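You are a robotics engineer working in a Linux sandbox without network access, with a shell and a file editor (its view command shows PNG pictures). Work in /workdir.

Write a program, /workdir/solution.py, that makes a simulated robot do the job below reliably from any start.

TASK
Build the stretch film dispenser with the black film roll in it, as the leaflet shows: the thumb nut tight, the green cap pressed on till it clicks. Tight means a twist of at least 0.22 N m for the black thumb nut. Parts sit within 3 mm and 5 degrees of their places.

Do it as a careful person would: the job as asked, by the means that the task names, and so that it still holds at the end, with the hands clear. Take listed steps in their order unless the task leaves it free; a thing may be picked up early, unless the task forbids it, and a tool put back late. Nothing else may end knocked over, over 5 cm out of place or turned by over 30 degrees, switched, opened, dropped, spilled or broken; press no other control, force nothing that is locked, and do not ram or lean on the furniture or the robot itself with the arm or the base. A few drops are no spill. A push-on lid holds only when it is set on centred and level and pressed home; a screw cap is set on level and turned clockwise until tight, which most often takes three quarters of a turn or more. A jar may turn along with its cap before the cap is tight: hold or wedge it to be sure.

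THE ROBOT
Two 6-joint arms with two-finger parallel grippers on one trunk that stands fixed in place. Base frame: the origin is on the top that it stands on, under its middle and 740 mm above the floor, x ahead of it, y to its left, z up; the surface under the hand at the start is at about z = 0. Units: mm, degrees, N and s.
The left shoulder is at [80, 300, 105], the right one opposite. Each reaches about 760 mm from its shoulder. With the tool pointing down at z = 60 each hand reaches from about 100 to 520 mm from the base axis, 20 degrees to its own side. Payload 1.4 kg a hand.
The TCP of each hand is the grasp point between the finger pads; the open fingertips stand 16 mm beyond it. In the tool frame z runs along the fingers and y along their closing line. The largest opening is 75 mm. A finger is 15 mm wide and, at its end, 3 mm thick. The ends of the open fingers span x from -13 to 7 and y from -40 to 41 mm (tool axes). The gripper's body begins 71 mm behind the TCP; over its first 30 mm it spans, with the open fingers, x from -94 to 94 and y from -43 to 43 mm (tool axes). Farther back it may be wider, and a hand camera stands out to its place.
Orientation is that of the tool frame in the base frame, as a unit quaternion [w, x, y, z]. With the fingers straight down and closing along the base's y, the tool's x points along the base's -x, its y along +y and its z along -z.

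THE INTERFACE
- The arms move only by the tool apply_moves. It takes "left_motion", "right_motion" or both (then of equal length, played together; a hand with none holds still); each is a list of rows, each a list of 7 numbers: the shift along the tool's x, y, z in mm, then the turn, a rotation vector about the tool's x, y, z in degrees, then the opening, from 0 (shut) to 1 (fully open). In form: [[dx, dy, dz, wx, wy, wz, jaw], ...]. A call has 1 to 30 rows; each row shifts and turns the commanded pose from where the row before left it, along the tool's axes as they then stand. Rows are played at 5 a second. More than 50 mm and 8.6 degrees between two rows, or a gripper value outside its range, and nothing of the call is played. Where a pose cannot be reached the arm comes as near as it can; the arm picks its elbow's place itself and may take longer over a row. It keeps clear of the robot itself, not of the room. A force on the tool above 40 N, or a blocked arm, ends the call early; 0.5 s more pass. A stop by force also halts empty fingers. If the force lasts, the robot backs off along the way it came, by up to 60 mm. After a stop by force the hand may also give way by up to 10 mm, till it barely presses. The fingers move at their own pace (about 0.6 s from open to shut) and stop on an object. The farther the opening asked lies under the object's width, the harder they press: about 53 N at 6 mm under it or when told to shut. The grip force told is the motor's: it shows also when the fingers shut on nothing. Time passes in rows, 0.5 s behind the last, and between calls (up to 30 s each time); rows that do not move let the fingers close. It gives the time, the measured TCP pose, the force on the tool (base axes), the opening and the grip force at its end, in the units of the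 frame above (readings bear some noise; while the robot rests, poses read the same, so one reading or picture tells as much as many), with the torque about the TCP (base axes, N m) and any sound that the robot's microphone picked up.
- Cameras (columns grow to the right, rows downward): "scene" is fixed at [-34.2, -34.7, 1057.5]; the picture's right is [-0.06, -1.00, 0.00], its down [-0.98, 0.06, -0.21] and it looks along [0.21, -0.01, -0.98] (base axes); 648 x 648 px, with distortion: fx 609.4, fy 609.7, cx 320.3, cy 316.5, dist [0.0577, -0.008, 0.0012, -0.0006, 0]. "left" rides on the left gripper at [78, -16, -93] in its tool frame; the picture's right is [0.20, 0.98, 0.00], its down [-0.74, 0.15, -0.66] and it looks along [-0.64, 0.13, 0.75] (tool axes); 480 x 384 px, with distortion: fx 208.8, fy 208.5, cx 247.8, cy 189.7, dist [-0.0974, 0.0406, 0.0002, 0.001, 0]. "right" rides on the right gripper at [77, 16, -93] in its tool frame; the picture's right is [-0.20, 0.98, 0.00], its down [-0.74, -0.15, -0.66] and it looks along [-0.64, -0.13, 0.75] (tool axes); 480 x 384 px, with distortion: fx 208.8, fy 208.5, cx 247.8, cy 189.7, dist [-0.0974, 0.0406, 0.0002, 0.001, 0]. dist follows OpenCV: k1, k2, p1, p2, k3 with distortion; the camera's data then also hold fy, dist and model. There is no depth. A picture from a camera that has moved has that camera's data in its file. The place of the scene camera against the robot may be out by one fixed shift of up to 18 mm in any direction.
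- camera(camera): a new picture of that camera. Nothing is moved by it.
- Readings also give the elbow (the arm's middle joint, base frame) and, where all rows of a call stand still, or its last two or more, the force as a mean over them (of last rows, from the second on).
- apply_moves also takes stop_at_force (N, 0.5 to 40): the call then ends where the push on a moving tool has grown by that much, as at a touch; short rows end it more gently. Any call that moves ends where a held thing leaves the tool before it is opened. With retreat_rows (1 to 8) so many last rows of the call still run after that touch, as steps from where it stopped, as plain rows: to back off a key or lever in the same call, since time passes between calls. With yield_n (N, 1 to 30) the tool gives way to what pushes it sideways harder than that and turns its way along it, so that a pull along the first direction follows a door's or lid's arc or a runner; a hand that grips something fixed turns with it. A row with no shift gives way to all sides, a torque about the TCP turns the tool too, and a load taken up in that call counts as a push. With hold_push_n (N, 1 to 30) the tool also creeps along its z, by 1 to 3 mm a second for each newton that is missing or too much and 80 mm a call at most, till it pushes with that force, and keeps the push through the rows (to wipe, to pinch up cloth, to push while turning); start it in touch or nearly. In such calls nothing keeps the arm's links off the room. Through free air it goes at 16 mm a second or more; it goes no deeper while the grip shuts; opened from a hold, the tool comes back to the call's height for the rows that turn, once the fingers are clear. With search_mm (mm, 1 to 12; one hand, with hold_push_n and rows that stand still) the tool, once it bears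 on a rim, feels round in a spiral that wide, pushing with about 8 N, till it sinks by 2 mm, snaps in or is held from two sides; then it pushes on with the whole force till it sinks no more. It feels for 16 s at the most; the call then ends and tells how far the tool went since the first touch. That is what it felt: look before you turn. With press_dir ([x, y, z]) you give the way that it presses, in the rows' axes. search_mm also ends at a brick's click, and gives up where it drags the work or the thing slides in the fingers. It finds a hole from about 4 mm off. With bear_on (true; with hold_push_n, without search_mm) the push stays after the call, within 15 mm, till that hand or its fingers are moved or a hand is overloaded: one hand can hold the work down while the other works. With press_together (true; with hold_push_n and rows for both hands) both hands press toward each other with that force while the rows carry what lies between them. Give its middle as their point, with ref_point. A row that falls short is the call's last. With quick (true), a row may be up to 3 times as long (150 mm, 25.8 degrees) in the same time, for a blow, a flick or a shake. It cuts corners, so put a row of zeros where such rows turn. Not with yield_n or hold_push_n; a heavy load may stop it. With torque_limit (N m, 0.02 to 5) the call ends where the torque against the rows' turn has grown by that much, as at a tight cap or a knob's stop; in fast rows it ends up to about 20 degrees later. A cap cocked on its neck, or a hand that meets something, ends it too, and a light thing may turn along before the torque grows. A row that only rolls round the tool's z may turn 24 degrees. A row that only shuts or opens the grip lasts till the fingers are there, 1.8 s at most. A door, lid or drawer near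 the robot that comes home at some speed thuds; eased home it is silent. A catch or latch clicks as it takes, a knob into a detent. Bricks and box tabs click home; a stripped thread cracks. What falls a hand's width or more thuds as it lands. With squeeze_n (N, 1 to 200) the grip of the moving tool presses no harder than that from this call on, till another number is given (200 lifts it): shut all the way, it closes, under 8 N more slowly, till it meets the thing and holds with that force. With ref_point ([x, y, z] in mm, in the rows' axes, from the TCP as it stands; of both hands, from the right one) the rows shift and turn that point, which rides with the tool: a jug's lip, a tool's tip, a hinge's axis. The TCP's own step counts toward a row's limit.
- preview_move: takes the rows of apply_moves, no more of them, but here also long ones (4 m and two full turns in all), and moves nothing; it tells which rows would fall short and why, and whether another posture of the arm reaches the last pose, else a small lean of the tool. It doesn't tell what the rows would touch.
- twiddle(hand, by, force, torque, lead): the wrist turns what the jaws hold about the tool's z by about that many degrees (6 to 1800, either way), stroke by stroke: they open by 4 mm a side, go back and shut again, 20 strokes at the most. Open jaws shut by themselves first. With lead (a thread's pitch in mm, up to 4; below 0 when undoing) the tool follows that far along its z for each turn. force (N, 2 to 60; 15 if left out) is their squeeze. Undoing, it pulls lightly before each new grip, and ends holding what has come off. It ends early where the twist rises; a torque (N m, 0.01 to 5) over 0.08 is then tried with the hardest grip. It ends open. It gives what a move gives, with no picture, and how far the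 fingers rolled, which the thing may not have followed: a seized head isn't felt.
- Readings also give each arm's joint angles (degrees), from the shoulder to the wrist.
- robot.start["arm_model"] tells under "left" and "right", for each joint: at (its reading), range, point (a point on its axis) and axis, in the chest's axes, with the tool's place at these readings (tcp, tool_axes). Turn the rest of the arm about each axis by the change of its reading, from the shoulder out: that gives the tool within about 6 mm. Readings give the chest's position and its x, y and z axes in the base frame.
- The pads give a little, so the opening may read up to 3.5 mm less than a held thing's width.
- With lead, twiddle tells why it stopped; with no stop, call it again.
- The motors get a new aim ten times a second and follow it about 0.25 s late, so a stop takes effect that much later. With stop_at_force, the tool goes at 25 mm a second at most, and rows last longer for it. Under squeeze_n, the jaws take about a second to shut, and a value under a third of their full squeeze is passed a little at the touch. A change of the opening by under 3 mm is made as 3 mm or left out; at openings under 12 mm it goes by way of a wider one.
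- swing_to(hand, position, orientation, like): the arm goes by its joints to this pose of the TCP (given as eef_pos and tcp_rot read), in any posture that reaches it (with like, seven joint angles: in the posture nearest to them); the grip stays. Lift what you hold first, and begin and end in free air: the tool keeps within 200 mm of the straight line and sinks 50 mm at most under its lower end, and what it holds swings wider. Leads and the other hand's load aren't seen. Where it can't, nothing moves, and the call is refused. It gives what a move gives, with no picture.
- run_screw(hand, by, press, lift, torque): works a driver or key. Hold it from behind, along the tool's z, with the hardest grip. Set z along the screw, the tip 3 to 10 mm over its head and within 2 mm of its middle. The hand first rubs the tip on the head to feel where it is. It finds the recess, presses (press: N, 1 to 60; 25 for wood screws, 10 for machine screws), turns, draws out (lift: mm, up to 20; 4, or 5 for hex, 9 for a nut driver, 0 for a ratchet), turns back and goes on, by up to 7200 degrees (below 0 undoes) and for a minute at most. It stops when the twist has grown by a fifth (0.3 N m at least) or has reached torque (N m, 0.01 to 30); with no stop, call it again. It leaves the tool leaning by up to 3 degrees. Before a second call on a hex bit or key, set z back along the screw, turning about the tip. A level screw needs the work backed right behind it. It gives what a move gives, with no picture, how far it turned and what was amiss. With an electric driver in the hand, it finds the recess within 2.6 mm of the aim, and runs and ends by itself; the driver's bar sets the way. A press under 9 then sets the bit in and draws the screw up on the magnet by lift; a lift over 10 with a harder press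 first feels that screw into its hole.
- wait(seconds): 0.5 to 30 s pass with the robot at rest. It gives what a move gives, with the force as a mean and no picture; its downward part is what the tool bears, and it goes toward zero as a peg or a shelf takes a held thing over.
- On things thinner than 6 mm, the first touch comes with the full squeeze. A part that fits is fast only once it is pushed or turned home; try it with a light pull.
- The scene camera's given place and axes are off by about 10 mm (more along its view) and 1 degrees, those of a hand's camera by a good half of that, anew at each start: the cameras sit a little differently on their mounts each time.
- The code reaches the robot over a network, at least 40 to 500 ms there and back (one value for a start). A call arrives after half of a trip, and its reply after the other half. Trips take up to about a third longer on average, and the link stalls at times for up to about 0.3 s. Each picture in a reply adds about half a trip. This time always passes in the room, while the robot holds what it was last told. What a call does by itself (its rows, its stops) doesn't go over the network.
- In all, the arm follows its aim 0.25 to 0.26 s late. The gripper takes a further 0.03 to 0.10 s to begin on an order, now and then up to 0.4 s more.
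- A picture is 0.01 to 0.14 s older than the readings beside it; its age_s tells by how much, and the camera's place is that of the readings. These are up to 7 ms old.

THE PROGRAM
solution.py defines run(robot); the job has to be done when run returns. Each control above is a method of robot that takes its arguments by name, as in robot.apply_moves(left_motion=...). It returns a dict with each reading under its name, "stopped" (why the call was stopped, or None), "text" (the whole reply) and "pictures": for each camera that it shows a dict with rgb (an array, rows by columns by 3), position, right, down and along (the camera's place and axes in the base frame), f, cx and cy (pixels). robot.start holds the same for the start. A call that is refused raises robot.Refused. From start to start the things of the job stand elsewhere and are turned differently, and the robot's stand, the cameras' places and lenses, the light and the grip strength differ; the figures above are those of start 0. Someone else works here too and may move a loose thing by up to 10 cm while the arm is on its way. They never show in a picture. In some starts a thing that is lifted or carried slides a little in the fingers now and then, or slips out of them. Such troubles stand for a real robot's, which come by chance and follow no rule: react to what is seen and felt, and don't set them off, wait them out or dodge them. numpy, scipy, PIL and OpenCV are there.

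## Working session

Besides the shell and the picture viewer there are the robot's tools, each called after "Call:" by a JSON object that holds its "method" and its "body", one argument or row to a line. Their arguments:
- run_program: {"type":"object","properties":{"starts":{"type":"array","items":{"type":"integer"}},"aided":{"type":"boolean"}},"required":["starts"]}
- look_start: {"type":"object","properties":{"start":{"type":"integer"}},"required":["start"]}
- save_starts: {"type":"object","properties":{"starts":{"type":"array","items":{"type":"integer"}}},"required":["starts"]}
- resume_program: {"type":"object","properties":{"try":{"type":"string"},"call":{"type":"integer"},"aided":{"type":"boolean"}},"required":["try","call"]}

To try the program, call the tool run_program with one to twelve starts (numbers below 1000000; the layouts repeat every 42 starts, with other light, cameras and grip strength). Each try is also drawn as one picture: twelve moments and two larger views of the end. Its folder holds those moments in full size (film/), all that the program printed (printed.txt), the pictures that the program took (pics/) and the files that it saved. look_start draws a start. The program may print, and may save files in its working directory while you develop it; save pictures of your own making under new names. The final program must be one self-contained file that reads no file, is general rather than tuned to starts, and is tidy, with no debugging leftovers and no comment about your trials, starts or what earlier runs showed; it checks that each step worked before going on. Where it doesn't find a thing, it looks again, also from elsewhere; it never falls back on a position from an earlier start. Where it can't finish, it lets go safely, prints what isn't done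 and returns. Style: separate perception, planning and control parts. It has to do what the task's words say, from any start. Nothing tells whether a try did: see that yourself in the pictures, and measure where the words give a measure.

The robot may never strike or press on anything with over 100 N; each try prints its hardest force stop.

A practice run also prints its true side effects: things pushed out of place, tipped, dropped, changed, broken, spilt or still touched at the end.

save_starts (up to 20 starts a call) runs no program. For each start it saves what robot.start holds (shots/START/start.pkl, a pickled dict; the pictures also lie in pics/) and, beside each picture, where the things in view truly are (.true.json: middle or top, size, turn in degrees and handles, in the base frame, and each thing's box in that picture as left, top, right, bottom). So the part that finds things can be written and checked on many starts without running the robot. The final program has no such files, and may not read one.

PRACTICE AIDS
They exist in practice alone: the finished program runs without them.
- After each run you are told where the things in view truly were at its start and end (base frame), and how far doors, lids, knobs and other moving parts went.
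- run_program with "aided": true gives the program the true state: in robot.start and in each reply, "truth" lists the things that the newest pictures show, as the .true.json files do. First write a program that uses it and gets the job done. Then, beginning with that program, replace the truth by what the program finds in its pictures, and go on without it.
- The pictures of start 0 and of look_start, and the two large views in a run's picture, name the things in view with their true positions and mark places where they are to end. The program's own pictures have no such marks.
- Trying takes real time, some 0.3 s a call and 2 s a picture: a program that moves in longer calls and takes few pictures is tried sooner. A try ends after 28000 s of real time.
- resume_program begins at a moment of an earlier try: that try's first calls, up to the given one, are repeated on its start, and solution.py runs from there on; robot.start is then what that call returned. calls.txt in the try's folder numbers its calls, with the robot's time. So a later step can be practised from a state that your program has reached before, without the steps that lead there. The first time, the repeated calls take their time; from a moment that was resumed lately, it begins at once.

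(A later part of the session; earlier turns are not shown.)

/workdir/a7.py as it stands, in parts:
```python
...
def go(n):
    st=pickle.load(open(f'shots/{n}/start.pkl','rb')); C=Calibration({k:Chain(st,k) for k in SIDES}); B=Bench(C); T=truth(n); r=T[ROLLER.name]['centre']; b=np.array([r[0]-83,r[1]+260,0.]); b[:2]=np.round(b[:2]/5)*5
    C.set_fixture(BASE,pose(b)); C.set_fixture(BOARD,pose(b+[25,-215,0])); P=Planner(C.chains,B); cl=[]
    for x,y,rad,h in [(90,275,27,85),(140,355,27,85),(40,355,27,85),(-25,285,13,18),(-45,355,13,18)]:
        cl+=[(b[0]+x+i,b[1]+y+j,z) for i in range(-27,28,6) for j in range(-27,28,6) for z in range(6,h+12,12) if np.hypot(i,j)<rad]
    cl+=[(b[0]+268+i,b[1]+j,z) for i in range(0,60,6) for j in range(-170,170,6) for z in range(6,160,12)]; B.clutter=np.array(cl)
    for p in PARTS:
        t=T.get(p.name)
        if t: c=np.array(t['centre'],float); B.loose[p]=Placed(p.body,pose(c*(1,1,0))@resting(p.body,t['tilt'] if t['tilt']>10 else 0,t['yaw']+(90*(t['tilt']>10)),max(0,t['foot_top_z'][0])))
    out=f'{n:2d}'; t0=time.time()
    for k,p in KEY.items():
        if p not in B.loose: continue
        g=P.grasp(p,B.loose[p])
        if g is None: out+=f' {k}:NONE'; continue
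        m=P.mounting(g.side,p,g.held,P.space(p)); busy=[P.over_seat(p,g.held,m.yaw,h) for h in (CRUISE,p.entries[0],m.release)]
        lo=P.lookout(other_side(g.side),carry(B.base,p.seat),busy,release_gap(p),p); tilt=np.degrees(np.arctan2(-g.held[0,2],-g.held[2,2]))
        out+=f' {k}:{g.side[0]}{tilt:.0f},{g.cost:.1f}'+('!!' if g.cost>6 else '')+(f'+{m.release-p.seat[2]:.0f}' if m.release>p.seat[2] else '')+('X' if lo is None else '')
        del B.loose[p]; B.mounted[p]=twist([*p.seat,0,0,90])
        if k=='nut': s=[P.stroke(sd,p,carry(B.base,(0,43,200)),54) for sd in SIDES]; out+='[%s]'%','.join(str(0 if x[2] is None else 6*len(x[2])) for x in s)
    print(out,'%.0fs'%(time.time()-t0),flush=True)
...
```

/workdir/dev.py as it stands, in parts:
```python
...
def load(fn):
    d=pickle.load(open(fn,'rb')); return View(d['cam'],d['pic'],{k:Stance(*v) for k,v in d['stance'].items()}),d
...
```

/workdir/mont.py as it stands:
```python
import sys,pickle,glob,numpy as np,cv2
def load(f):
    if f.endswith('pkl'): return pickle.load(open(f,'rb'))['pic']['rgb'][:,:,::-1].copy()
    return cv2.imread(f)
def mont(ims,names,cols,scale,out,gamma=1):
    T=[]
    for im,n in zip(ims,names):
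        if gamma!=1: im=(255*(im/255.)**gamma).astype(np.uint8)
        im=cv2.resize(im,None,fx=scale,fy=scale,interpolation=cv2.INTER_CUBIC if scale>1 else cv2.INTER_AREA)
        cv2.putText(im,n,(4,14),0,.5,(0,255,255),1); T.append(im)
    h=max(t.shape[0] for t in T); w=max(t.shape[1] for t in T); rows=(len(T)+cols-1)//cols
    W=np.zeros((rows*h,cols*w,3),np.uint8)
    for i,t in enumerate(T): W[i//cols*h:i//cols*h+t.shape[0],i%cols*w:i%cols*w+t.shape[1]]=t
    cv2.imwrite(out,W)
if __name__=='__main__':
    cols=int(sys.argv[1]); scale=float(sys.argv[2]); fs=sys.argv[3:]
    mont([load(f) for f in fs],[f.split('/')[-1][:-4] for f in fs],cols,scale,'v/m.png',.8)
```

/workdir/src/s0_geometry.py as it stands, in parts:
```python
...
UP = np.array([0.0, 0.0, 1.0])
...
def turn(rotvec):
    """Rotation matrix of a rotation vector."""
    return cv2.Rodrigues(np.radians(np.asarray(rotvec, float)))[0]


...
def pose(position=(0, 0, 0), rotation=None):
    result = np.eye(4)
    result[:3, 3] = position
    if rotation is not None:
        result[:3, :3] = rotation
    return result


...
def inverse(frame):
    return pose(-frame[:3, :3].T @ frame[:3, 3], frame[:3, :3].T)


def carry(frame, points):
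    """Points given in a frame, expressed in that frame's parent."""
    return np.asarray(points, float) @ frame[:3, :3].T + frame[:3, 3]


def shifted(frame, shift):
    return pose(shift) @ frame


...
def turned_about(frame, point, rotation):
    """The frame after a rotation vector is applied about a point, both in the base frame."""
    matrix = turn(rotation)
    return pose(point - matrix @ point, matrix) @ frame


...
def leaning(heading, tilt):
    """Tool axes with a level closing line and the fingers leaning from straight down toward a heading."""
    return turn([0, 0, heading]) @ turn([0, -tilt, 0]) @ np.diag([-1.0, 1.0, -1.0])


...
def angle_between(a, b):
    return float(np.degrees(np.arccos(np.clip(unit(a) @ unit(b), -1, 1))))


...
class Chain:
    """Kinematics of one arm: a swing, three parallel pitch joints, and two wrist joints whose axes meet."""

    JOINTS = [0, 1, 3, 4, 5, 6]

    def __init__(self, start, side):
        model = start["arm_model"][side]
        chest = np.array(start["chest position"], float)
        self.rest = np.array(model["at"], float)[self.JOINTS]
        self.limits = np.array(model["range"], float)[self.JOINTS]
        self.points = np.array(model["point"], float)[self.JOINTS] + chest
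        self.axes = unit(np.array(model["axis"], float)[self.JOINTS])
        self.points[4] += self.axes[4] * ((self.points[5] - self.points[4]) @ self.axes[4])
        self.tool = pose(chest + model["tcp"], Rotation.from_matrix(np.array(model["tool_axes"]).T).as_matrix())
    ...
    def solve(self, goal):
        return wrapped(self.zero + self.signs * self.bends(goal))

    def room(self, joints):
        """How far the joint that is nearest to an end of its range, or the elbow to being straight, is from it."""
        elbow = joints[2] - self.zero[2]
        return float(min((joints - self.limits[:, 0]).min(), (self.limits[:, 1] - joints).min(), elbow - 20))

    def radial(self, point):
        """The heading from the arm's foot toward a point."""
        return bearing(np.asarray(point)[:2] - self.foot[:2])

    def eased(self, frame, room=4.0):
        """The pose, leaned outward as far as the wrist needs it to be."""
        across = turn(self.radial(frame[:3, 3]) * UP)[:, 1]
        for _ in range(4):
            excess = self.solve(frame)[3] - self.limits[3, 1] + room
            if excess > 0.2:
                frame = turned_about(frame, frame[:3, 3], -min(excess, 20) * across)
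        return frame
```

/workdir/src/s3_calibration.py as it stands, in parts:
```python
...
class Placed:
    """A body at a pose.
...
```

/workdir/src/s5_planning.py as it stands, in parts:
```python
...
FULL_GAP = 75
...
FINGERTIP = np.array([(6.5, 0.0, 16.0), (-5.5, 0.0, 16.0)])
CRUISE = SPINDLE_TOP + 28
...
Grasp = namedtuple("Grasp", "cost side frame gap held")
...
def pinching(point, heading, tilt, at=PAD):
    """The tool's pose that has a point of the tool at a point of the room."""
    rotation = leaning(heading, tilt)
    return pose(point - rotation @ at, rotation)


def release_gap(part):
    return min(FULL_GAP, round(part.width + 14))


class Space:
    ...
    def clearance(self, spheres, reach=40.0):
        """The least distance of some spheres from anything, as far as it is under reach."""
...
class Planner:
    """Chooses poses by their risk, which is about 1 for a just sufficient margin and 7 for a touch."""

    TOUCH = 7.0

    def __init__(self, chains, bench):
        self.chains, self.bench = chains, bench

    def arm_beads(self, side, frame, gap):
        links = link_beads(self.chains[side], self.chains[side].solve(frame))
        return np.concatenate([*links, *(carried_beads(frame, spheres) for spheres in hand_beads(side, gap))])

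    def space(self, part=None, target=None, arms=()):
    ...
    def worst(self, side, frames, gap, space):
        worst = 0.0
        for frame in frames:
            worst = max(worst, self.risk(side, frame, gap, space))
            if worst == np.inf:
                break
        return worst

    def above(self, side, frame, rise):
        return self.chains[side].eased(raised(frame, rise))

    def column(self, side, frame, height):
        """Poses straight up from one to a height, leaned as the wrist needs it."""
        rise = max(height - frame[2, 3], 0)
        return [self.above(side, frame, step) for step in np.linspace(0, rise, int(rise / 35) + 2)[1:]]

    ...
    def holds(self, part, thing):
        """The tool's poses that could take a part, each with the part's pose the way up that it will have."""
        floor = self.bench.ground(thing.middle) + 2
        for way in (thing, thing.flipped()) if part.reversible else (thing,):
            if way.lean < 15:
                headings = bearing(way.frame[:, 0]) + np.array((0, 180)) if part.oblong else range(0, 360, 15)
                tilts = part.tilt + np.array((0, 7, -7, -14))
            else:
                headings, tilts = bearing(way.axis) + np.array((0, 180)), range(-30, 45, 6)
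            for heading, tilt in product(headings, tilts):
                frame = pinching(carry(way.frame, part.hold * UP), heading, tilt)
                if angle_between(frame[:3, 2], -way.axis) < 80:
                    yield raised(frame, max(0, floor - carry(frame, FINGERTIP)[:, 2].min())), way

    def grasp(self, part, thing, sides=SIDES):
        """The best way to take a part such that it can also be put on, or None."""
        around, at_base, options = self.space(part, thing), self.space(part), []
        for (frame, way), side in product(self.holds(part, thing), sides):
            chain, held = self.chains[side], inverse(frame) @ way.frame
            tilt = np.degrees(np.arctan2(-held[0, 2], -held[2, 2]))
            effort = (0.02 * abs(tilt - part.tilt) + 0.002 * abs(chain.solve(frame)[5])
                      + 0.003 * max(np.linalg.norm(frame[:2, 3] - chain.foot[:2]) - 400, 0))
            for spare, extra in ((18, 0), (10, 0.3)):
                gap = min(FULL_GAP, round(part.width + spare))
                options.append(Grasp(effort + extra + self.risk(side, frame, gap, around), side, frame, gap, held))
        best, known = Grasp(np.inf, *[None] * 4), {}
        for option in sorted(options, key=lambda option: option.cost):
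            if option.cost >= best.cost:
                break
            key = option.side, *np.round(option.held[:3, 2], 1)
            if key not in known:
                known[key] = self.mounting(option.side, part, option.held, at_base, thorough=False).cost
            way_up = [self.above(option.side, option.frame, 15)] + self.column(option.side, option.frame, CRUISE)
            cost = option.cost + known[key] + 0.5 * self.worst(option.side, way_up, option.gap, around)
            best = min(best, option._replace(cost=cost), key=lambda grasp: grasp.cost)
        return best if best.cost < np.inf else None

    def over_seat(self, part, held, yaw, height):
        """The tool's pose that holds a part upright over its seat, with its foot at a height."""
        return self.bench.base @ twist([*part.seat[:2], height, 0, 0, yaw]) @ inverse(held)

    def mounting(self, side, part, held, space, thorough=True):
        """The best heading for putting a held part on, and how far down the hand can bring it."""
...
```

```bash
cd /workdir; cat > a8.py <<'E'
from dev import *
st=pickle.load(open('shots/0/start.pkl','rb')); c=Chain(st,'right'); print(c.zero,c.limits.T,c.lengths)
for r in (520,550,580,610):
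  for tilt in (28,35,42):
    print(r,tilt,[(z,round(c.room(c.solve(c.eased(pinching(c.foot+[r,0,z],0,tilt)))))) for z in (12,60,120,180,230,300)],c.solve(pinching(c.foot+[r,0,12],0,tilt)).round())
E
python3 a8.py; export OMP_NUM_THREADS=1 OPENBLAS_NUM_THREADS=1; python3 a7.py | grep -E 'NONE|!!|X|,[2-5]\.'
```

```text
[  0.01  -0.01  13.77 -13.76  90.     0.01] [[-148.  -88.    2.  -88.    2. -118.]
 [ 173.  118.  175.   88.  178.  118.]] [264.08 252.23  74.08]
520 28 [(12, 40), (60, 31), (120, 13), (180, -20), (230, -20), (300, -20)] [ 0. 41. 73. 37. 90. -0.]
520 35 [(12, 52), (60, 45), (120, 32), (180, 10), (230, -20), (300, -20)] [ 0. 35. 86. 24. 90. -0.]
520 42 [(12, 63), (60, 57), (120, 46), (180, 30), (230, 8), (300, -20)] [ 0. 31. 97. 10. 90. -0.]
550 28 [(12, 25), (60, 14), (120, -20), (180, -20), (230, -20), (300, -20)] [ 0. 50. 59. 43. 90. -0.]
550 35 [(12, 41), (60, 33), (120, 17), (180, -20), (230, -20), (300, -20)] [ 0. 42. 75. 28. 90. -0.]
550 42 [(12, 53), (60, 47), (120, 35), (180, 15), (230, -20), (300, -20)] [ 0. 37. 87. 14. 90.  0.]
580 28 [(12, 4), (60, -20), (120, -20), (180, -20), (230, -20), (300, -20)] [ 0. 61. 38. 53. 90.  0.]
580 35 [(12, 27), (60, 17), (120, -17), (180, -20), (230, -20), (300, -20)] [ 0. 50. 61. 34. 90.  0.]
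580 42 [(12, 42), (60, 34), (120, 20), (180, -20), (230, -20), (300, -20)] [ 0. 44. 75. 19. 90.  0.]
610 28 [(12, -20), (60, -20), (120, -20), (180, -20), (230, -20), (300, -20)] [ 0. 74. 14. 65. 90.  0.]
610 35 [(12, 6), (60, -20), (120, -20), (180, -20), (230, -20), (300, -20)] [ 0. 61. 40. 44. 90.  0.]
610 42 [(12, 28), (60, 19), (120, -4), (180, -20), (230, -20), (300, -20)] [ 0. 51. 61. 25. 90.  0.]
 0 cork:r30,0.1+105 yellow:l30,0.5+95 roll:l38,0.4 red:r32,0.4 roller:r35,0.2 bar:r32,0.6 collar:r37,0.5 nut:l28,0.2[138,114] cap:l32,6.0!! 7s
 4 cork:l30,0.5+105 yellow:l30,0.4+95 roll:l38,0.4 red:r32,0.4 roller:r35,0.2 bar:r32,0.7 collar:r30,0.4 nut:l28,0.1[138,114] cap:NONE 7s
 7 cork:l30,0.2+105 yellow:l37,3.5+83 roll:l38,0.5 red:r39,0.5 roller:r35,0.2 bar:r32,0.7 collar:r30,0.4 nut:r28,0.2[138,114] cap:r25,0.2 6s
10 cork:l30,0.2+105 yellow:l30,0.3+95 roll:l38,0.4 red:l32,0.4 roller:r42,0.3 bar:r39,0.5 collar:l30,0.5 nut:NONE cap:l25,0.3 6s
13 cork:l30,0.4+105 yellow:r30,0.3+95 roll:l38,0.4 red:l32,0.3 roller:r35,0.2 bar:r32,0.7 collar:r30,0.3 nut:r28,0.2[138,114] cap:NONE 6s
18 cork:l30,0.2+105 yellow:l30,0.6+95 roll:l38,0.4 red:l32,0.4 roller:r42,0.3 bar:r39,0.5 collar:NONE nut:l28,0.1[126,0] cap:r32,0.6 7s
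20 cork:l30,0.2+105 yellow:l30,0.7+95 roll:l38,0.4 red:l32,0.5 roller:r42,0.3 bar:r39,0.5 collar:NONE nut:l28,0.1[126,0] cap:r32,0.3 5s
22 cork:l30,0.2+105 yellow:r30,0.2+95 roll:l38,0.3 red:l25,1.1 roller:r35,0.2 bar:r32,0.7 collar:r30,0.1 nut:r28,37.8!![138,114] cap:r25,0.6 4s
26 cork:l30,0.4+105 yellow:l30,0.2+95 roll:l38,0.4 red:r32,0.4 roller:r35,0.2 bar:r32,0.7 collar:r-54,2.5+6X nut:r28,0.2[138,114] cap:r25,0.2 6s
32 cork:l37,1.1+93 yellow:l30,0.5+95 roll:l45,0.5 red:l32,0.5 roller:r42,0.3 bar:r39,0.5 collar:l30,0.2 nut:NONE cap:l25,0.2 7s
35 cork:l37,1.2+93 yellow:l30,0.4+95 roll:l38,0.4 red:r32,0.3 roller:r35,0.2 bar:r32,0.7 collar:r30,0.2 nut:r28,605.3!![138,114] cap:l25,0.3 5s
36 cork:l30,0.5+105 yellow:l30,0.4+95 roll:l38,0.4 red:l32,0.5 roller:r42,0.3 bar:r39,0.6 collar:l30,0.2 nut:NONE cap:NONE 5s
```

```bash
cd /workdir; python3 - <<'E'
s=open('src/s0_geometry.py').read()
a=s.index('    def eased(')
s=s[:a]+'''    def eased(self, frame, room=6.0):
        """The pose, drawn in as far as the elbow needs it and leaned outward as far as the wrist needs it."""
        outward, across, _ = turn(self.radial(frame[:3, 3]) * UP).T
        for _ in range(24):
            joints = self.solve(frame)
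            excess = joints[3] - self.limits[3, 1] + room
            if excess > 0.2:
                frame = turned_about(frame, frame[:3, 3], -min(excess, 15) * across)
            elif joints[2] - self.zero[2] < self.LEAST_BEND + 2 * room:
                frame = shifted(frame, -8 * outward)
            else:
                break
        return frame
'''
s=s.replace("    JOINTS = [0, 1, 3, 4, 5, 6]\n","    JOINTS = [0, 1, 3, 4, 5, 6]\n    LEAST_BEND = 20.0\n").replace("        elbow = joints[2] - self.zero[2]\n","        elbow = joints[2] - self.zero[2] - self.LEAST_BEND\n").replace(".min(), elbow - 20))",".min(), elbow))")
open('src/s0_geometry.py','w').write(s)

s=open('src/s5_planning.py').read()
s=s.replace("tilts = part.tilt + np.array((0, 7, -7, -14))","tilts = part.tilt + np.array((0, 7, 14, -7, -14, -26, -40))")
a=s.index('    def grasp(self'); b=s.index('    def over_seat(')
s=s[:a]+'''    def grasps(self, part, thing, sides):
        """All ways to take a part, the cheapest first."""
        space, options = self.space(part, thing), []
        for (frame, way), side in product(self.holds(part, thing), sides):
            chain, held = self.chains[side], inverse(frame) @ way.frame
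            tilt = np.degrees(np.arctan2(-held[0, 2], -held[2, 2]))
            effort = (0.02 * abs(tilt - part.tilt) + 0.002 * abs(chain.solve(frame)[5])
                      + 0.003 * max(np.linalg.norm(frame[:2, 3] - chain.foot[:2]) - 400, 0))
            for spare, extra in ((18, 0), (10, 0.3)):
                gap = min(FULL_GAP, round(part.width + spare))
                risk = self.risk(side, frame, gap, space)
                if risk < np.inf:
                    options.append(Grasp(effort + extra + risk, side, frame, gap, held))
                if not 0.5 < risk < np.inf:
                    break
        return sorted(options, key=lambda option: option.cost)

    def cheapest(self, options, space, onward):
        """The best of some grasps, counting the way up from each and the cost of what follows it."""
        best, known = Grasp(np.inf, *[None] * 4), {}
        for option in options:
            if option.cost >= best.cost:
                break
            key = option.side, *np.round(option.held[:3, 2], 1)
            if key not in known:
                known[key] = onward(option)
            if option.cost + known[key] < best.cost:
                way_up = [self.above(option.side, option.frame, 15)] + self.column(option.side, option.frame, CRUISE)
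                cost = option.cost + known[key] + 0.5 * self.worst(option.side, way_up, option.gap, space)
                best = min(best, option._replace(cost=cost), key=lambda grasp: grasp.cost)
        return best

    def direct_grasp(self, part, thing, options):
        space = self.space(part)
        return self.cheapest(options, self.space(part, thing),
                             lambda grasp: self.mounting(grasp.side, part, grasp.held, space, thorough=False).cost)

    def fetching(self, part, thing, sides=SIDES):
        """The best grasp of a part, and None if it can go on from there, else spots where it is to be set down first."""
        options = self.grasps(part, thing, sides)
        direct = self.direct_grasp(part, thing, options)
        if direct.cost < self.DETOUR + 0.5:
            return direct, None
        space, spots = self.space(part), self.free_spots(part)
        detour = self.cheapest(options, self.space(part, thing),
                               lambda grasp: self.setting_down(grasp.side, part, grasp.held, spots, space)[0])
        return (direct, None) if direct.cost <= detour.cost + self.DETOUR else (detour, spots)

    def free_spots(self, part, count=3):
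        """A few roomy places on the mat from which a part can be taken and put on, each with the cost of that."""
        space, spots = self.space(part), []
        places = [np.array((x, y, 0.0)) for x in range(130, 500, 20) for y in range(-300, 301, 20)]
        merits = [space.clearance(np.array([(*place[:2], 5, part.width / 2)]), 60)
                  - 0.15 * max(np.linalg.norm(place - chain.foot) for chain in self.chains.values())
                  - 0.5 * max(200 - np.linalg.norm(place), 0) for place in places]
        for place in (places[number] for number in np.argsort(merits)[::-1]):
            if len(spots) < count and all(np.linalg.norm(place - other) > 70 for _, other in spots):
                thing = Placed(part.body, pose(place))
                spots.append((self.direct_grasp(part, thing, self.grasps(part, thing, SIDES)).cost, place))
        return spots

    def setting_down(self, side, part, held, spots, space):
        """The cost and the tool's pose for standing a held part on one of some spots, if need be a little leaned."""
        best, gap = (np.inf, None), release_gap(part)
        leans = (0,) if part.oblong else (0, -12, 12, -24, 24) if part.body.height < part.width else (0, -8, 8)
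        tilt = np.degrees(np.arctan2(-held[0, 2], -held[2, 2]))
        for (onward, place), swing, lean in product(spots, range(-90, 91, 30), leans):
            frame = pose(rotation=leaning(self.chains[side].radial(place) + swing, tilt + lean))
            part_hull = carry(frame @ held, part.body.hull)
            lowest = min(part_hull[:, 2].min(), carry(frame, FINGERTIP)[:, 2].min())
            frame = shifted(frame, place - (*part_hull[:, :2].mean(0), lowest - 1))
            cost = onward + 0.03 * abs(lean) + 0.002 * abs(swing)
            if cost < best[0]:
                cost += self.worst(side, [frame, *self.column(side, frame, CRUISE)], gap, space)
                best = min(best, (cost, frame), key=lambda entry: entry[0])
        return best

'''+s[b:]
s=s.replace("    TOUCH = 7.0\n","    TOUCH, DETOUR = 7.0, 2.0\n")
open('src/s5_planning.py','w').write(s)
s=open('a7.py').read()
s=s.replace('''        g=P.grasp(p,B.loose[p])
        if g is None: out+=f' {k}:NONE'; continue
''','''        g,spots=P.fetching(p,B.loose[p])
        if spots:
            c,f=P.setting_down(g.side,p,g.held,spots,P.space(p)); q=(f@g.held); out+=f' DETOUR({g.side[0]},{g.cost:.1f},{q[:2,3].round()},lean{angle_between(q[:3,2],UP):.0f})'
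            g,spots=P.fetching(p,Placed(p.body,pose(q[:3,3]*(1,1,0))))
        if g.side is None: out+=f' {k}:NONE'; continue
''')
open('a7.py','w').write(s)
E
export OMP_NUM_THREADS=1 OPENBLAS_NUM_THREADS=1; python3 a7.py | grep -E 'NONE|!!|X|,[2-5]\.|DET' | sed -E 's/ [a-z]+:[lr][0-9]+,[01]\.[0-9](\+[0-9]+)?//g'
```

```text
 0[138,114] DETOUR(l,1.5,[190.   0.],lean0) 9s
 7 yellow:l37,3.4+83[138,114] 8s
10 nut:r42,5.4[126,0] 7s
26 collar:r-54,2.5+6X[138,114] 9s
```

```bash
cd /workdir && ls && wc -l src/* && cat src/s0_geometry.py
```

```text
__pycache__
a1.py
a2.py
a3.py
a4.py
a5.py
a6.py
a7.py
a8.py
bound.pkl
bundle.py
cal0.pkl
cal_a.pkl
cal_b.pkl
cal_boot.pkl
cal_c.pkl
cal_d.pkl
cal_e.pkl
cal_f.pkl
colours.pkl
dev.py
dims.py
lib.py
mont.py
pics
runs
shots
solution.py
src
src_old
st2.py
start0
stats.py
t1.py
t2.py
t3.py
t4.py
t5.py
t6.py
t7.py
t8.py
t9.py
u1.py
u2.py
u3.py
v
vis.py
w1.py
w2.py
w3.py
w4.py
w5.py
xp.py
      0 src/__pycache__
    191 src/s0_geometry.py
    326 src/s1_models.py
    216 src/s2_vision.py
    230 src/s3_calibration.py
    288 src/s4_search.py
    264 src/s5_planning.py
     82 src/s6_control.py
   1597 totalwc: src/__pycache__: Is a directory
```

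```bash
cd /workdir && cat src/s1_models.py
```

```text
from s0_geometry import *  # BUILD: drop

# ======================================================================================
# Knowledge: the shapes of the kit and of the hand
# ======================================================================================

# Samples on the edges of a body: place, direction, a direction toward the body's inside, the way in
# which the colour changes on going inside (zeros: any way), and how much each sample counts.
Edges = namedtuple("Edges", "points along inward tint weight")

ANY = (0.0, 0.0, 0.0)
DARKER = (-0.58, -0.58, -0.58)
REDDER = (1.0, 0.0, 0.0)
BLUER = (0.0, 0.0, 1.0)


def edges_of(points, along, inward, tint=ANY, weight=1.0):
    points = np.asarray(points, float)
    spread = [np.broadcast_to(np.asarray(v, float), points.shape) for v in (along, inward, tint)]
    return Edges(points, *spread, np.broadcast_to(np.asarray(weight, float), len(points)))


def joined(groups):
    return Edges(*(np.concatenate(column) for column in zip(*groups)))


def line_edges(a, b, step, inward, tint=ANY, weight=1.0):
    a, b = np.asarray(a, float), np.asarray(b, float)
    count = max(1, round(np.linalg.norm(b - a) / step))
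    return edges_of(a + np.outer((np.arange(count) + 0.5) / count, b - a), unit(b - a), inward, tint, weight)


@dataclass(frozen=True)
class Round:
    """An upright cylinder. top, side and foot weigh its upper rim, its outline and its lower rim."""

    radius: float
    low: float
    high: float
    centre: tuple = (0.0, 0.0)
    top: float = 1.0
    side: float = 1.0
    foot: float = 1.0
    tint: tuple = ANY

    def hull(self):
        rim = np.add(polygon(self.radius, 16), self.centre)
        return np.concatenate([np.c_[rim, np.full(len(rim), height)] for height in (self.low, self.high)])

    def distance(self, points):
        radial = np.hypot(points[..., 0] - self.centre[0], points[..., 1] - self.centre[1]) - self.radius
        return upright_distance(radial, points[..., 2], self.low, self.high)

    def span(self, eye, rays, grow):
        """Where the lines eye + s * rays enter and leave the solid, grown by some mm."""
        offset = eye[:2] - self.centre
        a = (rays[:, :2] ** 2).sum(1) + 1e-12
        b = rays[:, :2] @ offset
        root = b * b - a * (offset @ offset - (self.radius + grow) ** 2)
        half = np.sqrt(np.maximum(root, 0))
        enter, leave = slab_span(eye[2], rays[:, 2], self.low - grow, self.high + grow)
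        return np.maximum(enter, (-b - half) / a), np.where(root > 0, np.minimum(leave, (half - b) / a), -np.inf)

    def edges(self, eye, step):
        offset = eye[:2] - self.centre
        facing = np.arctan2(offset[1], offset[0])
        graze = np.arccos(min(self.radius / (np.linalg.norm(offset) + 1e-9), 1.0))
        count = int(np.clip(2 * np.pi * self.radius / step, 10, 48))
        angles = facing + 2 * np.pi * (np.arange(count) + 0.5) / count
        out = np.c_[np.cos(angles), np.sin(angles), np.zeros(count)]
        rim = self.radius * out + (*self.centre, 0)
        along = np.cross(UP, out)
        groups = [edges_of(rim + self.high * UP, along, -out, self.tint, self.top),
                  edges_of(rim + self.low * UP, along, -out, self.tint, self.foot)]
        for angle in (facing - graze, facing + graze):
            out = np.array([np.cos(angle), np.sin(angle), 0.0])
            foot = self.radius * out + (*self.centre, 0)
            groups.append(line_edges(foot + self.low * UP, foot + self.high * UP, step, -out, self.tint, self.side))
        return joined(groups)


@dataclass(frozen=True)
class Prism:
    """An upright prism over a convex outline, whose corners run counterclockwise. Weights as for Round."""

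    outline: tuple
    low: float
    high: float
    top: float = 1.0
    side: float = 0.0
    foot: float = 0.0
    tint: tuple = ANY
    bevel: float = 0.0

    @cached_property
    def corners(self):
        return np.c_[self.outline, np.zeros(len(self.outline))]

    @cached_property
    def walls(self):
        """The outward normals of the walls, each of which starts at a corner, and their distances from the axis."""
        normals = np.cross(unit(np.roll(self.corners, -1, axis=0) - self.corners), UP)
        return normals, (normals * self.corners).sum(1)

    def hull(self):
        return np.concatenate([self.corners + self.low * UP, self.corners + self.high * UP])

    def distance(self, points):
        normals, offsets = self.walls
        return upright_distance((points @ normals.T - offsets).max(-1), points[..., 2], self.low, self.high)

    def span(self, eye, rays, grow):
        grow -= self.bevel
        spans = [slab_span(eye @ normal, rays @ normal, -1e6, offset + grow) for normal, offset in zip(*self.walls)]
        spans.append(slab_span(eye[2], rays[:, 2], self.low - grow, self.high + grow))
        return np.max([s[0] for s in spans], axis=0), np.min([s[1] for s in spans], axis=0)

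    def edges(self, eye, step):
        normals, offsets = self.walls
        behind, above, groups = offsets - normals @ eye, eye[2] - self.high, []
        for k, (a, b, inward) in enumerate(zip(self.corners, np.roll(self.corners, -1, axis=0), -normals)):
            facing = unit(behind[k] * UP - above * inward if behind[k] > 0 < above else UP - inward)
            upper = self.high * UP + self.bevel * (inward - UP + facing)
            for shift, weight in ((upper, self.top), (self.low * UP, self.foot)):
                groups.append(line_edges(a + shift, b + shift, step, inward, self.tint, weight))
            if behind[k] * behind[k - 1] < 0:
                groups.append(line_edges(a + self.low * UP, a + self.high * UP, step, -unit(a), self.tint, self.side))
        return joined(groups)


def rectangle(x, y):
    return (x, y), (-x, y), (-x, -y), (x, -y)


def polygon(radius, count):
    return tuple((radius * np.cos(angle), radius * np.sin(angle)) for angle in 2 * np.pi * np.arange(count) / count)


def upright_distance(aside, height, low, high):
    """Signed distance from an upright solid, for points that lie so far outside its walls at these heights."""
    axial = np.maximum(low - height, height - high)
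    return np.hypot(np.maximum(aside, 0), np.maximum(axial, 0)) + np.minimum(np.maximum(aside, axial), 0)


def slab_span(start, slope, low, high):
    slope = np.where(np.abs(slope) < 1e-9, 1e-9, slope)
    first, second = (low - start) / slope, (high - start) / slope
    return np.minimum(first, second), np.maximum(first, second)


@dataclass(frozen=True)
class Body:
    """A rigid thing: solids, and marks (flat rims, such as the mouths of holes) that only show."""

    name: str
    solids: tuple
    marks: tuple = ()

    @property
    def height(self):
        return max(solid.high for solid in self.solids)

    @cached_property
    def hull(self):
        return np.concatenate([solid.hull() for solid in self.solids])

    def distance(self, points):
        return np.min([solid.distance(points) for solid in self.solids], axis=0)

    def hides(self, eye, points, grow):
        """Which points lie behind this body as seen from the eye, all in the body's frame."""
        hidden = np.zeros(len(points), bool)
        for solid in self.solids:
            enter, leave = solid.span(eye, points - eye, grow)
            hidden |= (enter < leave) & (enter < 1) & (leave > 0)
        return hidden

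    def edges(self, eye, step):
        found = joined([item.edges(eye, step) for item in self.solids + self.marks])
        keep = (found.weight > 0) & ~self.hides(eye, found.points, -0.15)
        return Edges(*(column[keep] for column in found))


def mouth(radius, height, centre=(0.0, 0.0), tint=DARKER, weight=1.0):
    return Round(radius, height, height, centre, top=weight, side=0, foot=0, tint=tint)


# The base's own y runs from the post to the spindle.
SPINDLE, POST = (0.0, 43.0), (0.0, -43.0)
SPINDLE_TOP, POST_TOP = 196.0, 180.0
BASE = Body("dispenser base", (
    Prism(rectangle(54.5, 95), 0, 16.7, tint=BLUER, bevel=1.7),
    Round(3.85, 18, SPINDLE_TOP, SPINDLE, top=0.5, foot=0.5),
    Round(3.85, 37, POST_TOP, POST, top=0.5, foot=0),
    Round(8.6, 18, 37, POST, top=0.5, side=0.5, foot=0.5)))
BOARD = Body("wooden board", (Prism(rectangle(85.3, 75.3), 0, 7.1, tint=REDDER),))
BASE_TOP, BOARD_TOP = 18.0, 8.0


class Fingers:
    """The two fingers at one opening, in the tool's frame."""

    OUTER = np.array([(6.45, 3.23, 14), (6.45, 7.5, -10), (6.55, 18.9, -38), (6.7, 22.1, -46)])
    INNER = np.array([(-7.4, 0.25, 14), (-16.7, 0.26, 4), (-28.8, 1.0, -10), (-56.5, 2.9, -40)])
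    TIP = np.array([(6.9, 0.7, 16), (6.9, 1.7, 16)])
    HULLS = (np.array([(6.5, 0, 16), (6.5, 3, 16), (-5.5, 0, 16), (-5.5, 3, 16), (6.5, 0, -10), (6.5, 7.5, -10),
                       (-29, 1, -10), (-29, 7.5, -10)]),
             np.array([(6.5, 0, -10), (6.5, 7.5, -10), (-29, 1, -10), (-29, 7.5, -10), (6.5, 1, -64), (6.5, 33, -64),
                       (-78, 3, -64), (-78, 24, -64)]))

    def __init__(self, gap):
        self.gap = gap

    def placed(self, points, side):
        return (points + (0, self.gap / 2, 0)) * (1, side, 1)

    def hides(self, eye, points, grow):
        return np.zeros(len(points), bool)

    def edges(self, eye, step):
        groups = []
        for side in (1, -1):
            outlines = [(self.OUTER, (0, -side, 0)), (self.TIP, (0, 0, -1))]
            if self.gap / 2 - side * eye[1] > 15:
                outlines.append((self.INNER, (0, side, 0)))
            for outline, inward in outlines:
                corners = self.placed(outline, side)
                groups += [line_edges(a, b, step, inward, DARKER) for a, b in zip(corners, corners[1:])]
        return joined(groups)

    def hulls(self):
        slides = np.array([(x, y, z) for x in (6, -94) for y in (-72, 72) for z in (-63, -110)], float)
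        return [self.placed(hull, side) for hull in self.HULLS for side in (1, -1)] + [slides]


@lru_cache(maxsize=None)
def hand_beads(side, gap):
    """Spheres in the tool's frame that fill the fingers, and others that fill the rest of the hand."""
    near = np.array([(5, 1.5, 14.5, 1.5), (3, 3.7, -10, 3.7), (-3, 10, -38, 9.5), (-8, 17, -60, 15)])
    far = np.array([(-4, 1.5, 14.5, 1.5), (-25, 4, -10, 3.7), (-50, 10, -40, 8), (-70, 14, -58, 11)])
    finger = np.concatenate([beads(*near), beads(*far), beads(*(near + far) / 2)]) + (0, gap / 2, 0, 0)
    half, aside = max(gap / 2 + 25, 36), 15 if side == "right" else -15
    slides = [beads((x, -half, -71, 12), (x, half, -71, 12)) for x in (-6, -32, -58, -84)]
    motor = beads((-44, 0, -100, 33), (-44, 0, -166, 36))
    camera = beads((-16, 0, -122, 14), (70, aside, -115, 14), (87, aside, -103, 24))
    return np.concatenate([finger, finger * (1, -1, 1, 1)]), np.concatenate(slides + [motor, camera])


def link_beads(chain, joints):
    """Spheres in the base frame that fill an arm from its foot to its elbow, and others from there to its hand."""
    _, (_, shoulder, elbow, wrist, hand, _), axes = chain.forward(joints)
    motor = hand - 55 * axes[4]
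    return (beads((*chain.foot + 25 * UP, 48), (*shoulder, 46), (*elbow, 46)),
            beads((*elbow, 52), (*wrist, 42), (*motor, 38), (*hand, 38)))


MAST = beads((0, 0, 0, 52), (0, 0, 50, 36), (0, 0, 130, 34), (-90, 0, 480, 30), (-200, 0, 900, 30))

GREENER = (-0.7, 0.15, -0.7)
HOLE = 4.5
CORK = Body("cork brake disc", (Round(27, 0, 10, foot=0.5),), (mouth(HOLE, 10),))
YELLOW = Body("yellow core plug", (Round(29, 0, 9, foot=0.5), Round(18, 9, 21, top=0, foot=0.5),
                                   Round(16, 21, 28, side=0, foot=0)), (mouth(HOLE, 28),))
ROLL = Body("black film roll", (Round(28, 2.5, 102.5, foot=0.5), Round(22.3, 0, 105, side=0, foot=0)),
            (mouth(19, 105), mouth(28, 102.5, weight=0)))
RED = Body("red core plug", (Round(29, 19, 28), Round(18, 7, 19, top=0, foot=0),
                             Round(16, 0, 7, top=0, side=0, foot=0.5), Round(11, 28, 36, foot=0.5)), (mouth(HOLE, 36),))
ROLLER = Body("white guide roller", (Round(13, 0, 123, foot=0.5),))
BAR = Body("bridge bar", (Prism(rectangle(62, 14), 0, 10, foot=0.5),), (mouth(5, 10, (43, 0)), mouth(5, 10, (-43, 0))))
COLLAR = Body("brass collar", (Round(11, 0, 12, foot=0.5),), (mouth(5, 12),))
NUT = Body("black thumb nut", (Prism(polygon(20, 8), 7, 20, side=1, foot=1), Round(10, 0, 7, top=0, foot=0.5)), (mouth(4, 20),))
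CAP = Body("green end cap", (Round(9, 0, 15, top=0.7, tint=GREENER),))

# A colour is a set of windows, each with a range for the logarithms of red to green, of blue to green
# and of the brightness, all taken relative to the mat's.
MAT = (((-0.08, 0.08), (-0.08, 0.08), (-0.85, 0.5)),)
BLUE = (((-0.6, 0.15), (0.26, 0.9), (-1.6, 0.8)),)
TAN = (((0.33, 0.65), (-0.4, -0.08), (-0.6, 0.8)),)
LEMON = (((0.28, 0.62), (-3.0, -0.42), (-0.5, 0.9)),)
BLACK = (((-0.25, 0.4), (-0.3, 0.4), (-4.0, -0.85)),)
SCARLET = (((0.62, 3.0), (-0.16, 0.25), (-3.0, 0.5)),)
WHITE = (((0.14, 0.36), (-0.07, 0.25), (-0.6, 1.6)),)
BRASS = (((0.15, 0.62), (-1.6, -0.32), (-1.5, 1.2)),)
CHARCOAL = BLACK + (((0.1, 0.32), (0.05, 0.27), (-1.0, -0.2)),)
GREEN = (((-1.5, -0.17), (-1.0, -0.11), (-1.4, 0.9)),)


@dataclass(frozen=True)
class Part:
    """One part of the kit.

    seat: where its foot comes to rest on the base. entries: the heights at which it has to go over something.
    width, hold: how wide it is between the fingers, and how high up they take it.
    tilt: the best lean of the hand from its axis. drop: how far it may slide down by itself.
    reversible: both of its ends are alike. oblong: it has to point along the base's y.
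    """

    body: Body
    colour: tuple
    seat: tuple
    entries: tuple
    width: float
    hold: float
    tilt: float
    drop: float
    reversible: bool = False
    oblong: bool = False

    @property
    def name(self):
        return self.body.name


PARTS = (
    Part(CORK, TAN, (*SPINDLE, 18), (SPINDLE_TOP,), width=54, hold=5, tilt=30, drop=165, reversible=True),
    Part(YELLOW, LEMON, (*SPINDLE, 28), (SPINDLE_TOP,), width=58, hold=5, tilt=30, drop=155),
    Part(ROLL, BLACK, (*SPINDLE, 38), (SPINDLE_TOP, 56), width=56, hold=85, tilt=38, drop=8, reversible=True),
    Part(RED, SCARLET, (*SPINDLE, 125), (SPINDLE_TOP,), width=58, hold=24, tilt=32, drop=20),
    Part(ROLLER, WHITE, (*POST, 38), (POST_TOP,), width=26, hold=72, tilt=35, drop=60, reversible=True),
    Part(BAR, WHITE, (0, 0, 161), (SPINDLE_TOP, POST_TOP), width=28, hold=6, tilt=32, drop=8, reversible=True,
         oblong=True),
    Part(COLLAR, BRASS, (*SPINDLE, 171), (SPINDLE_TOP,), width=22, hold=6, tilt=30, drop=12, reversible=True),
    Part(NUT, CHARCOAL, (*SPINDLE, 189), (SPINDLE_TOP,), width=40, hold=13, tilt=28, drop=2),
    Part(CAP, GREEN, (*POST, 172), (POST_TOP,), width=18, hold=9, tilt=25, drop=3),
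)
NUT_HOME, PITCH, CAP_HEIGHT = 183.0, 1.25, 17.0
```

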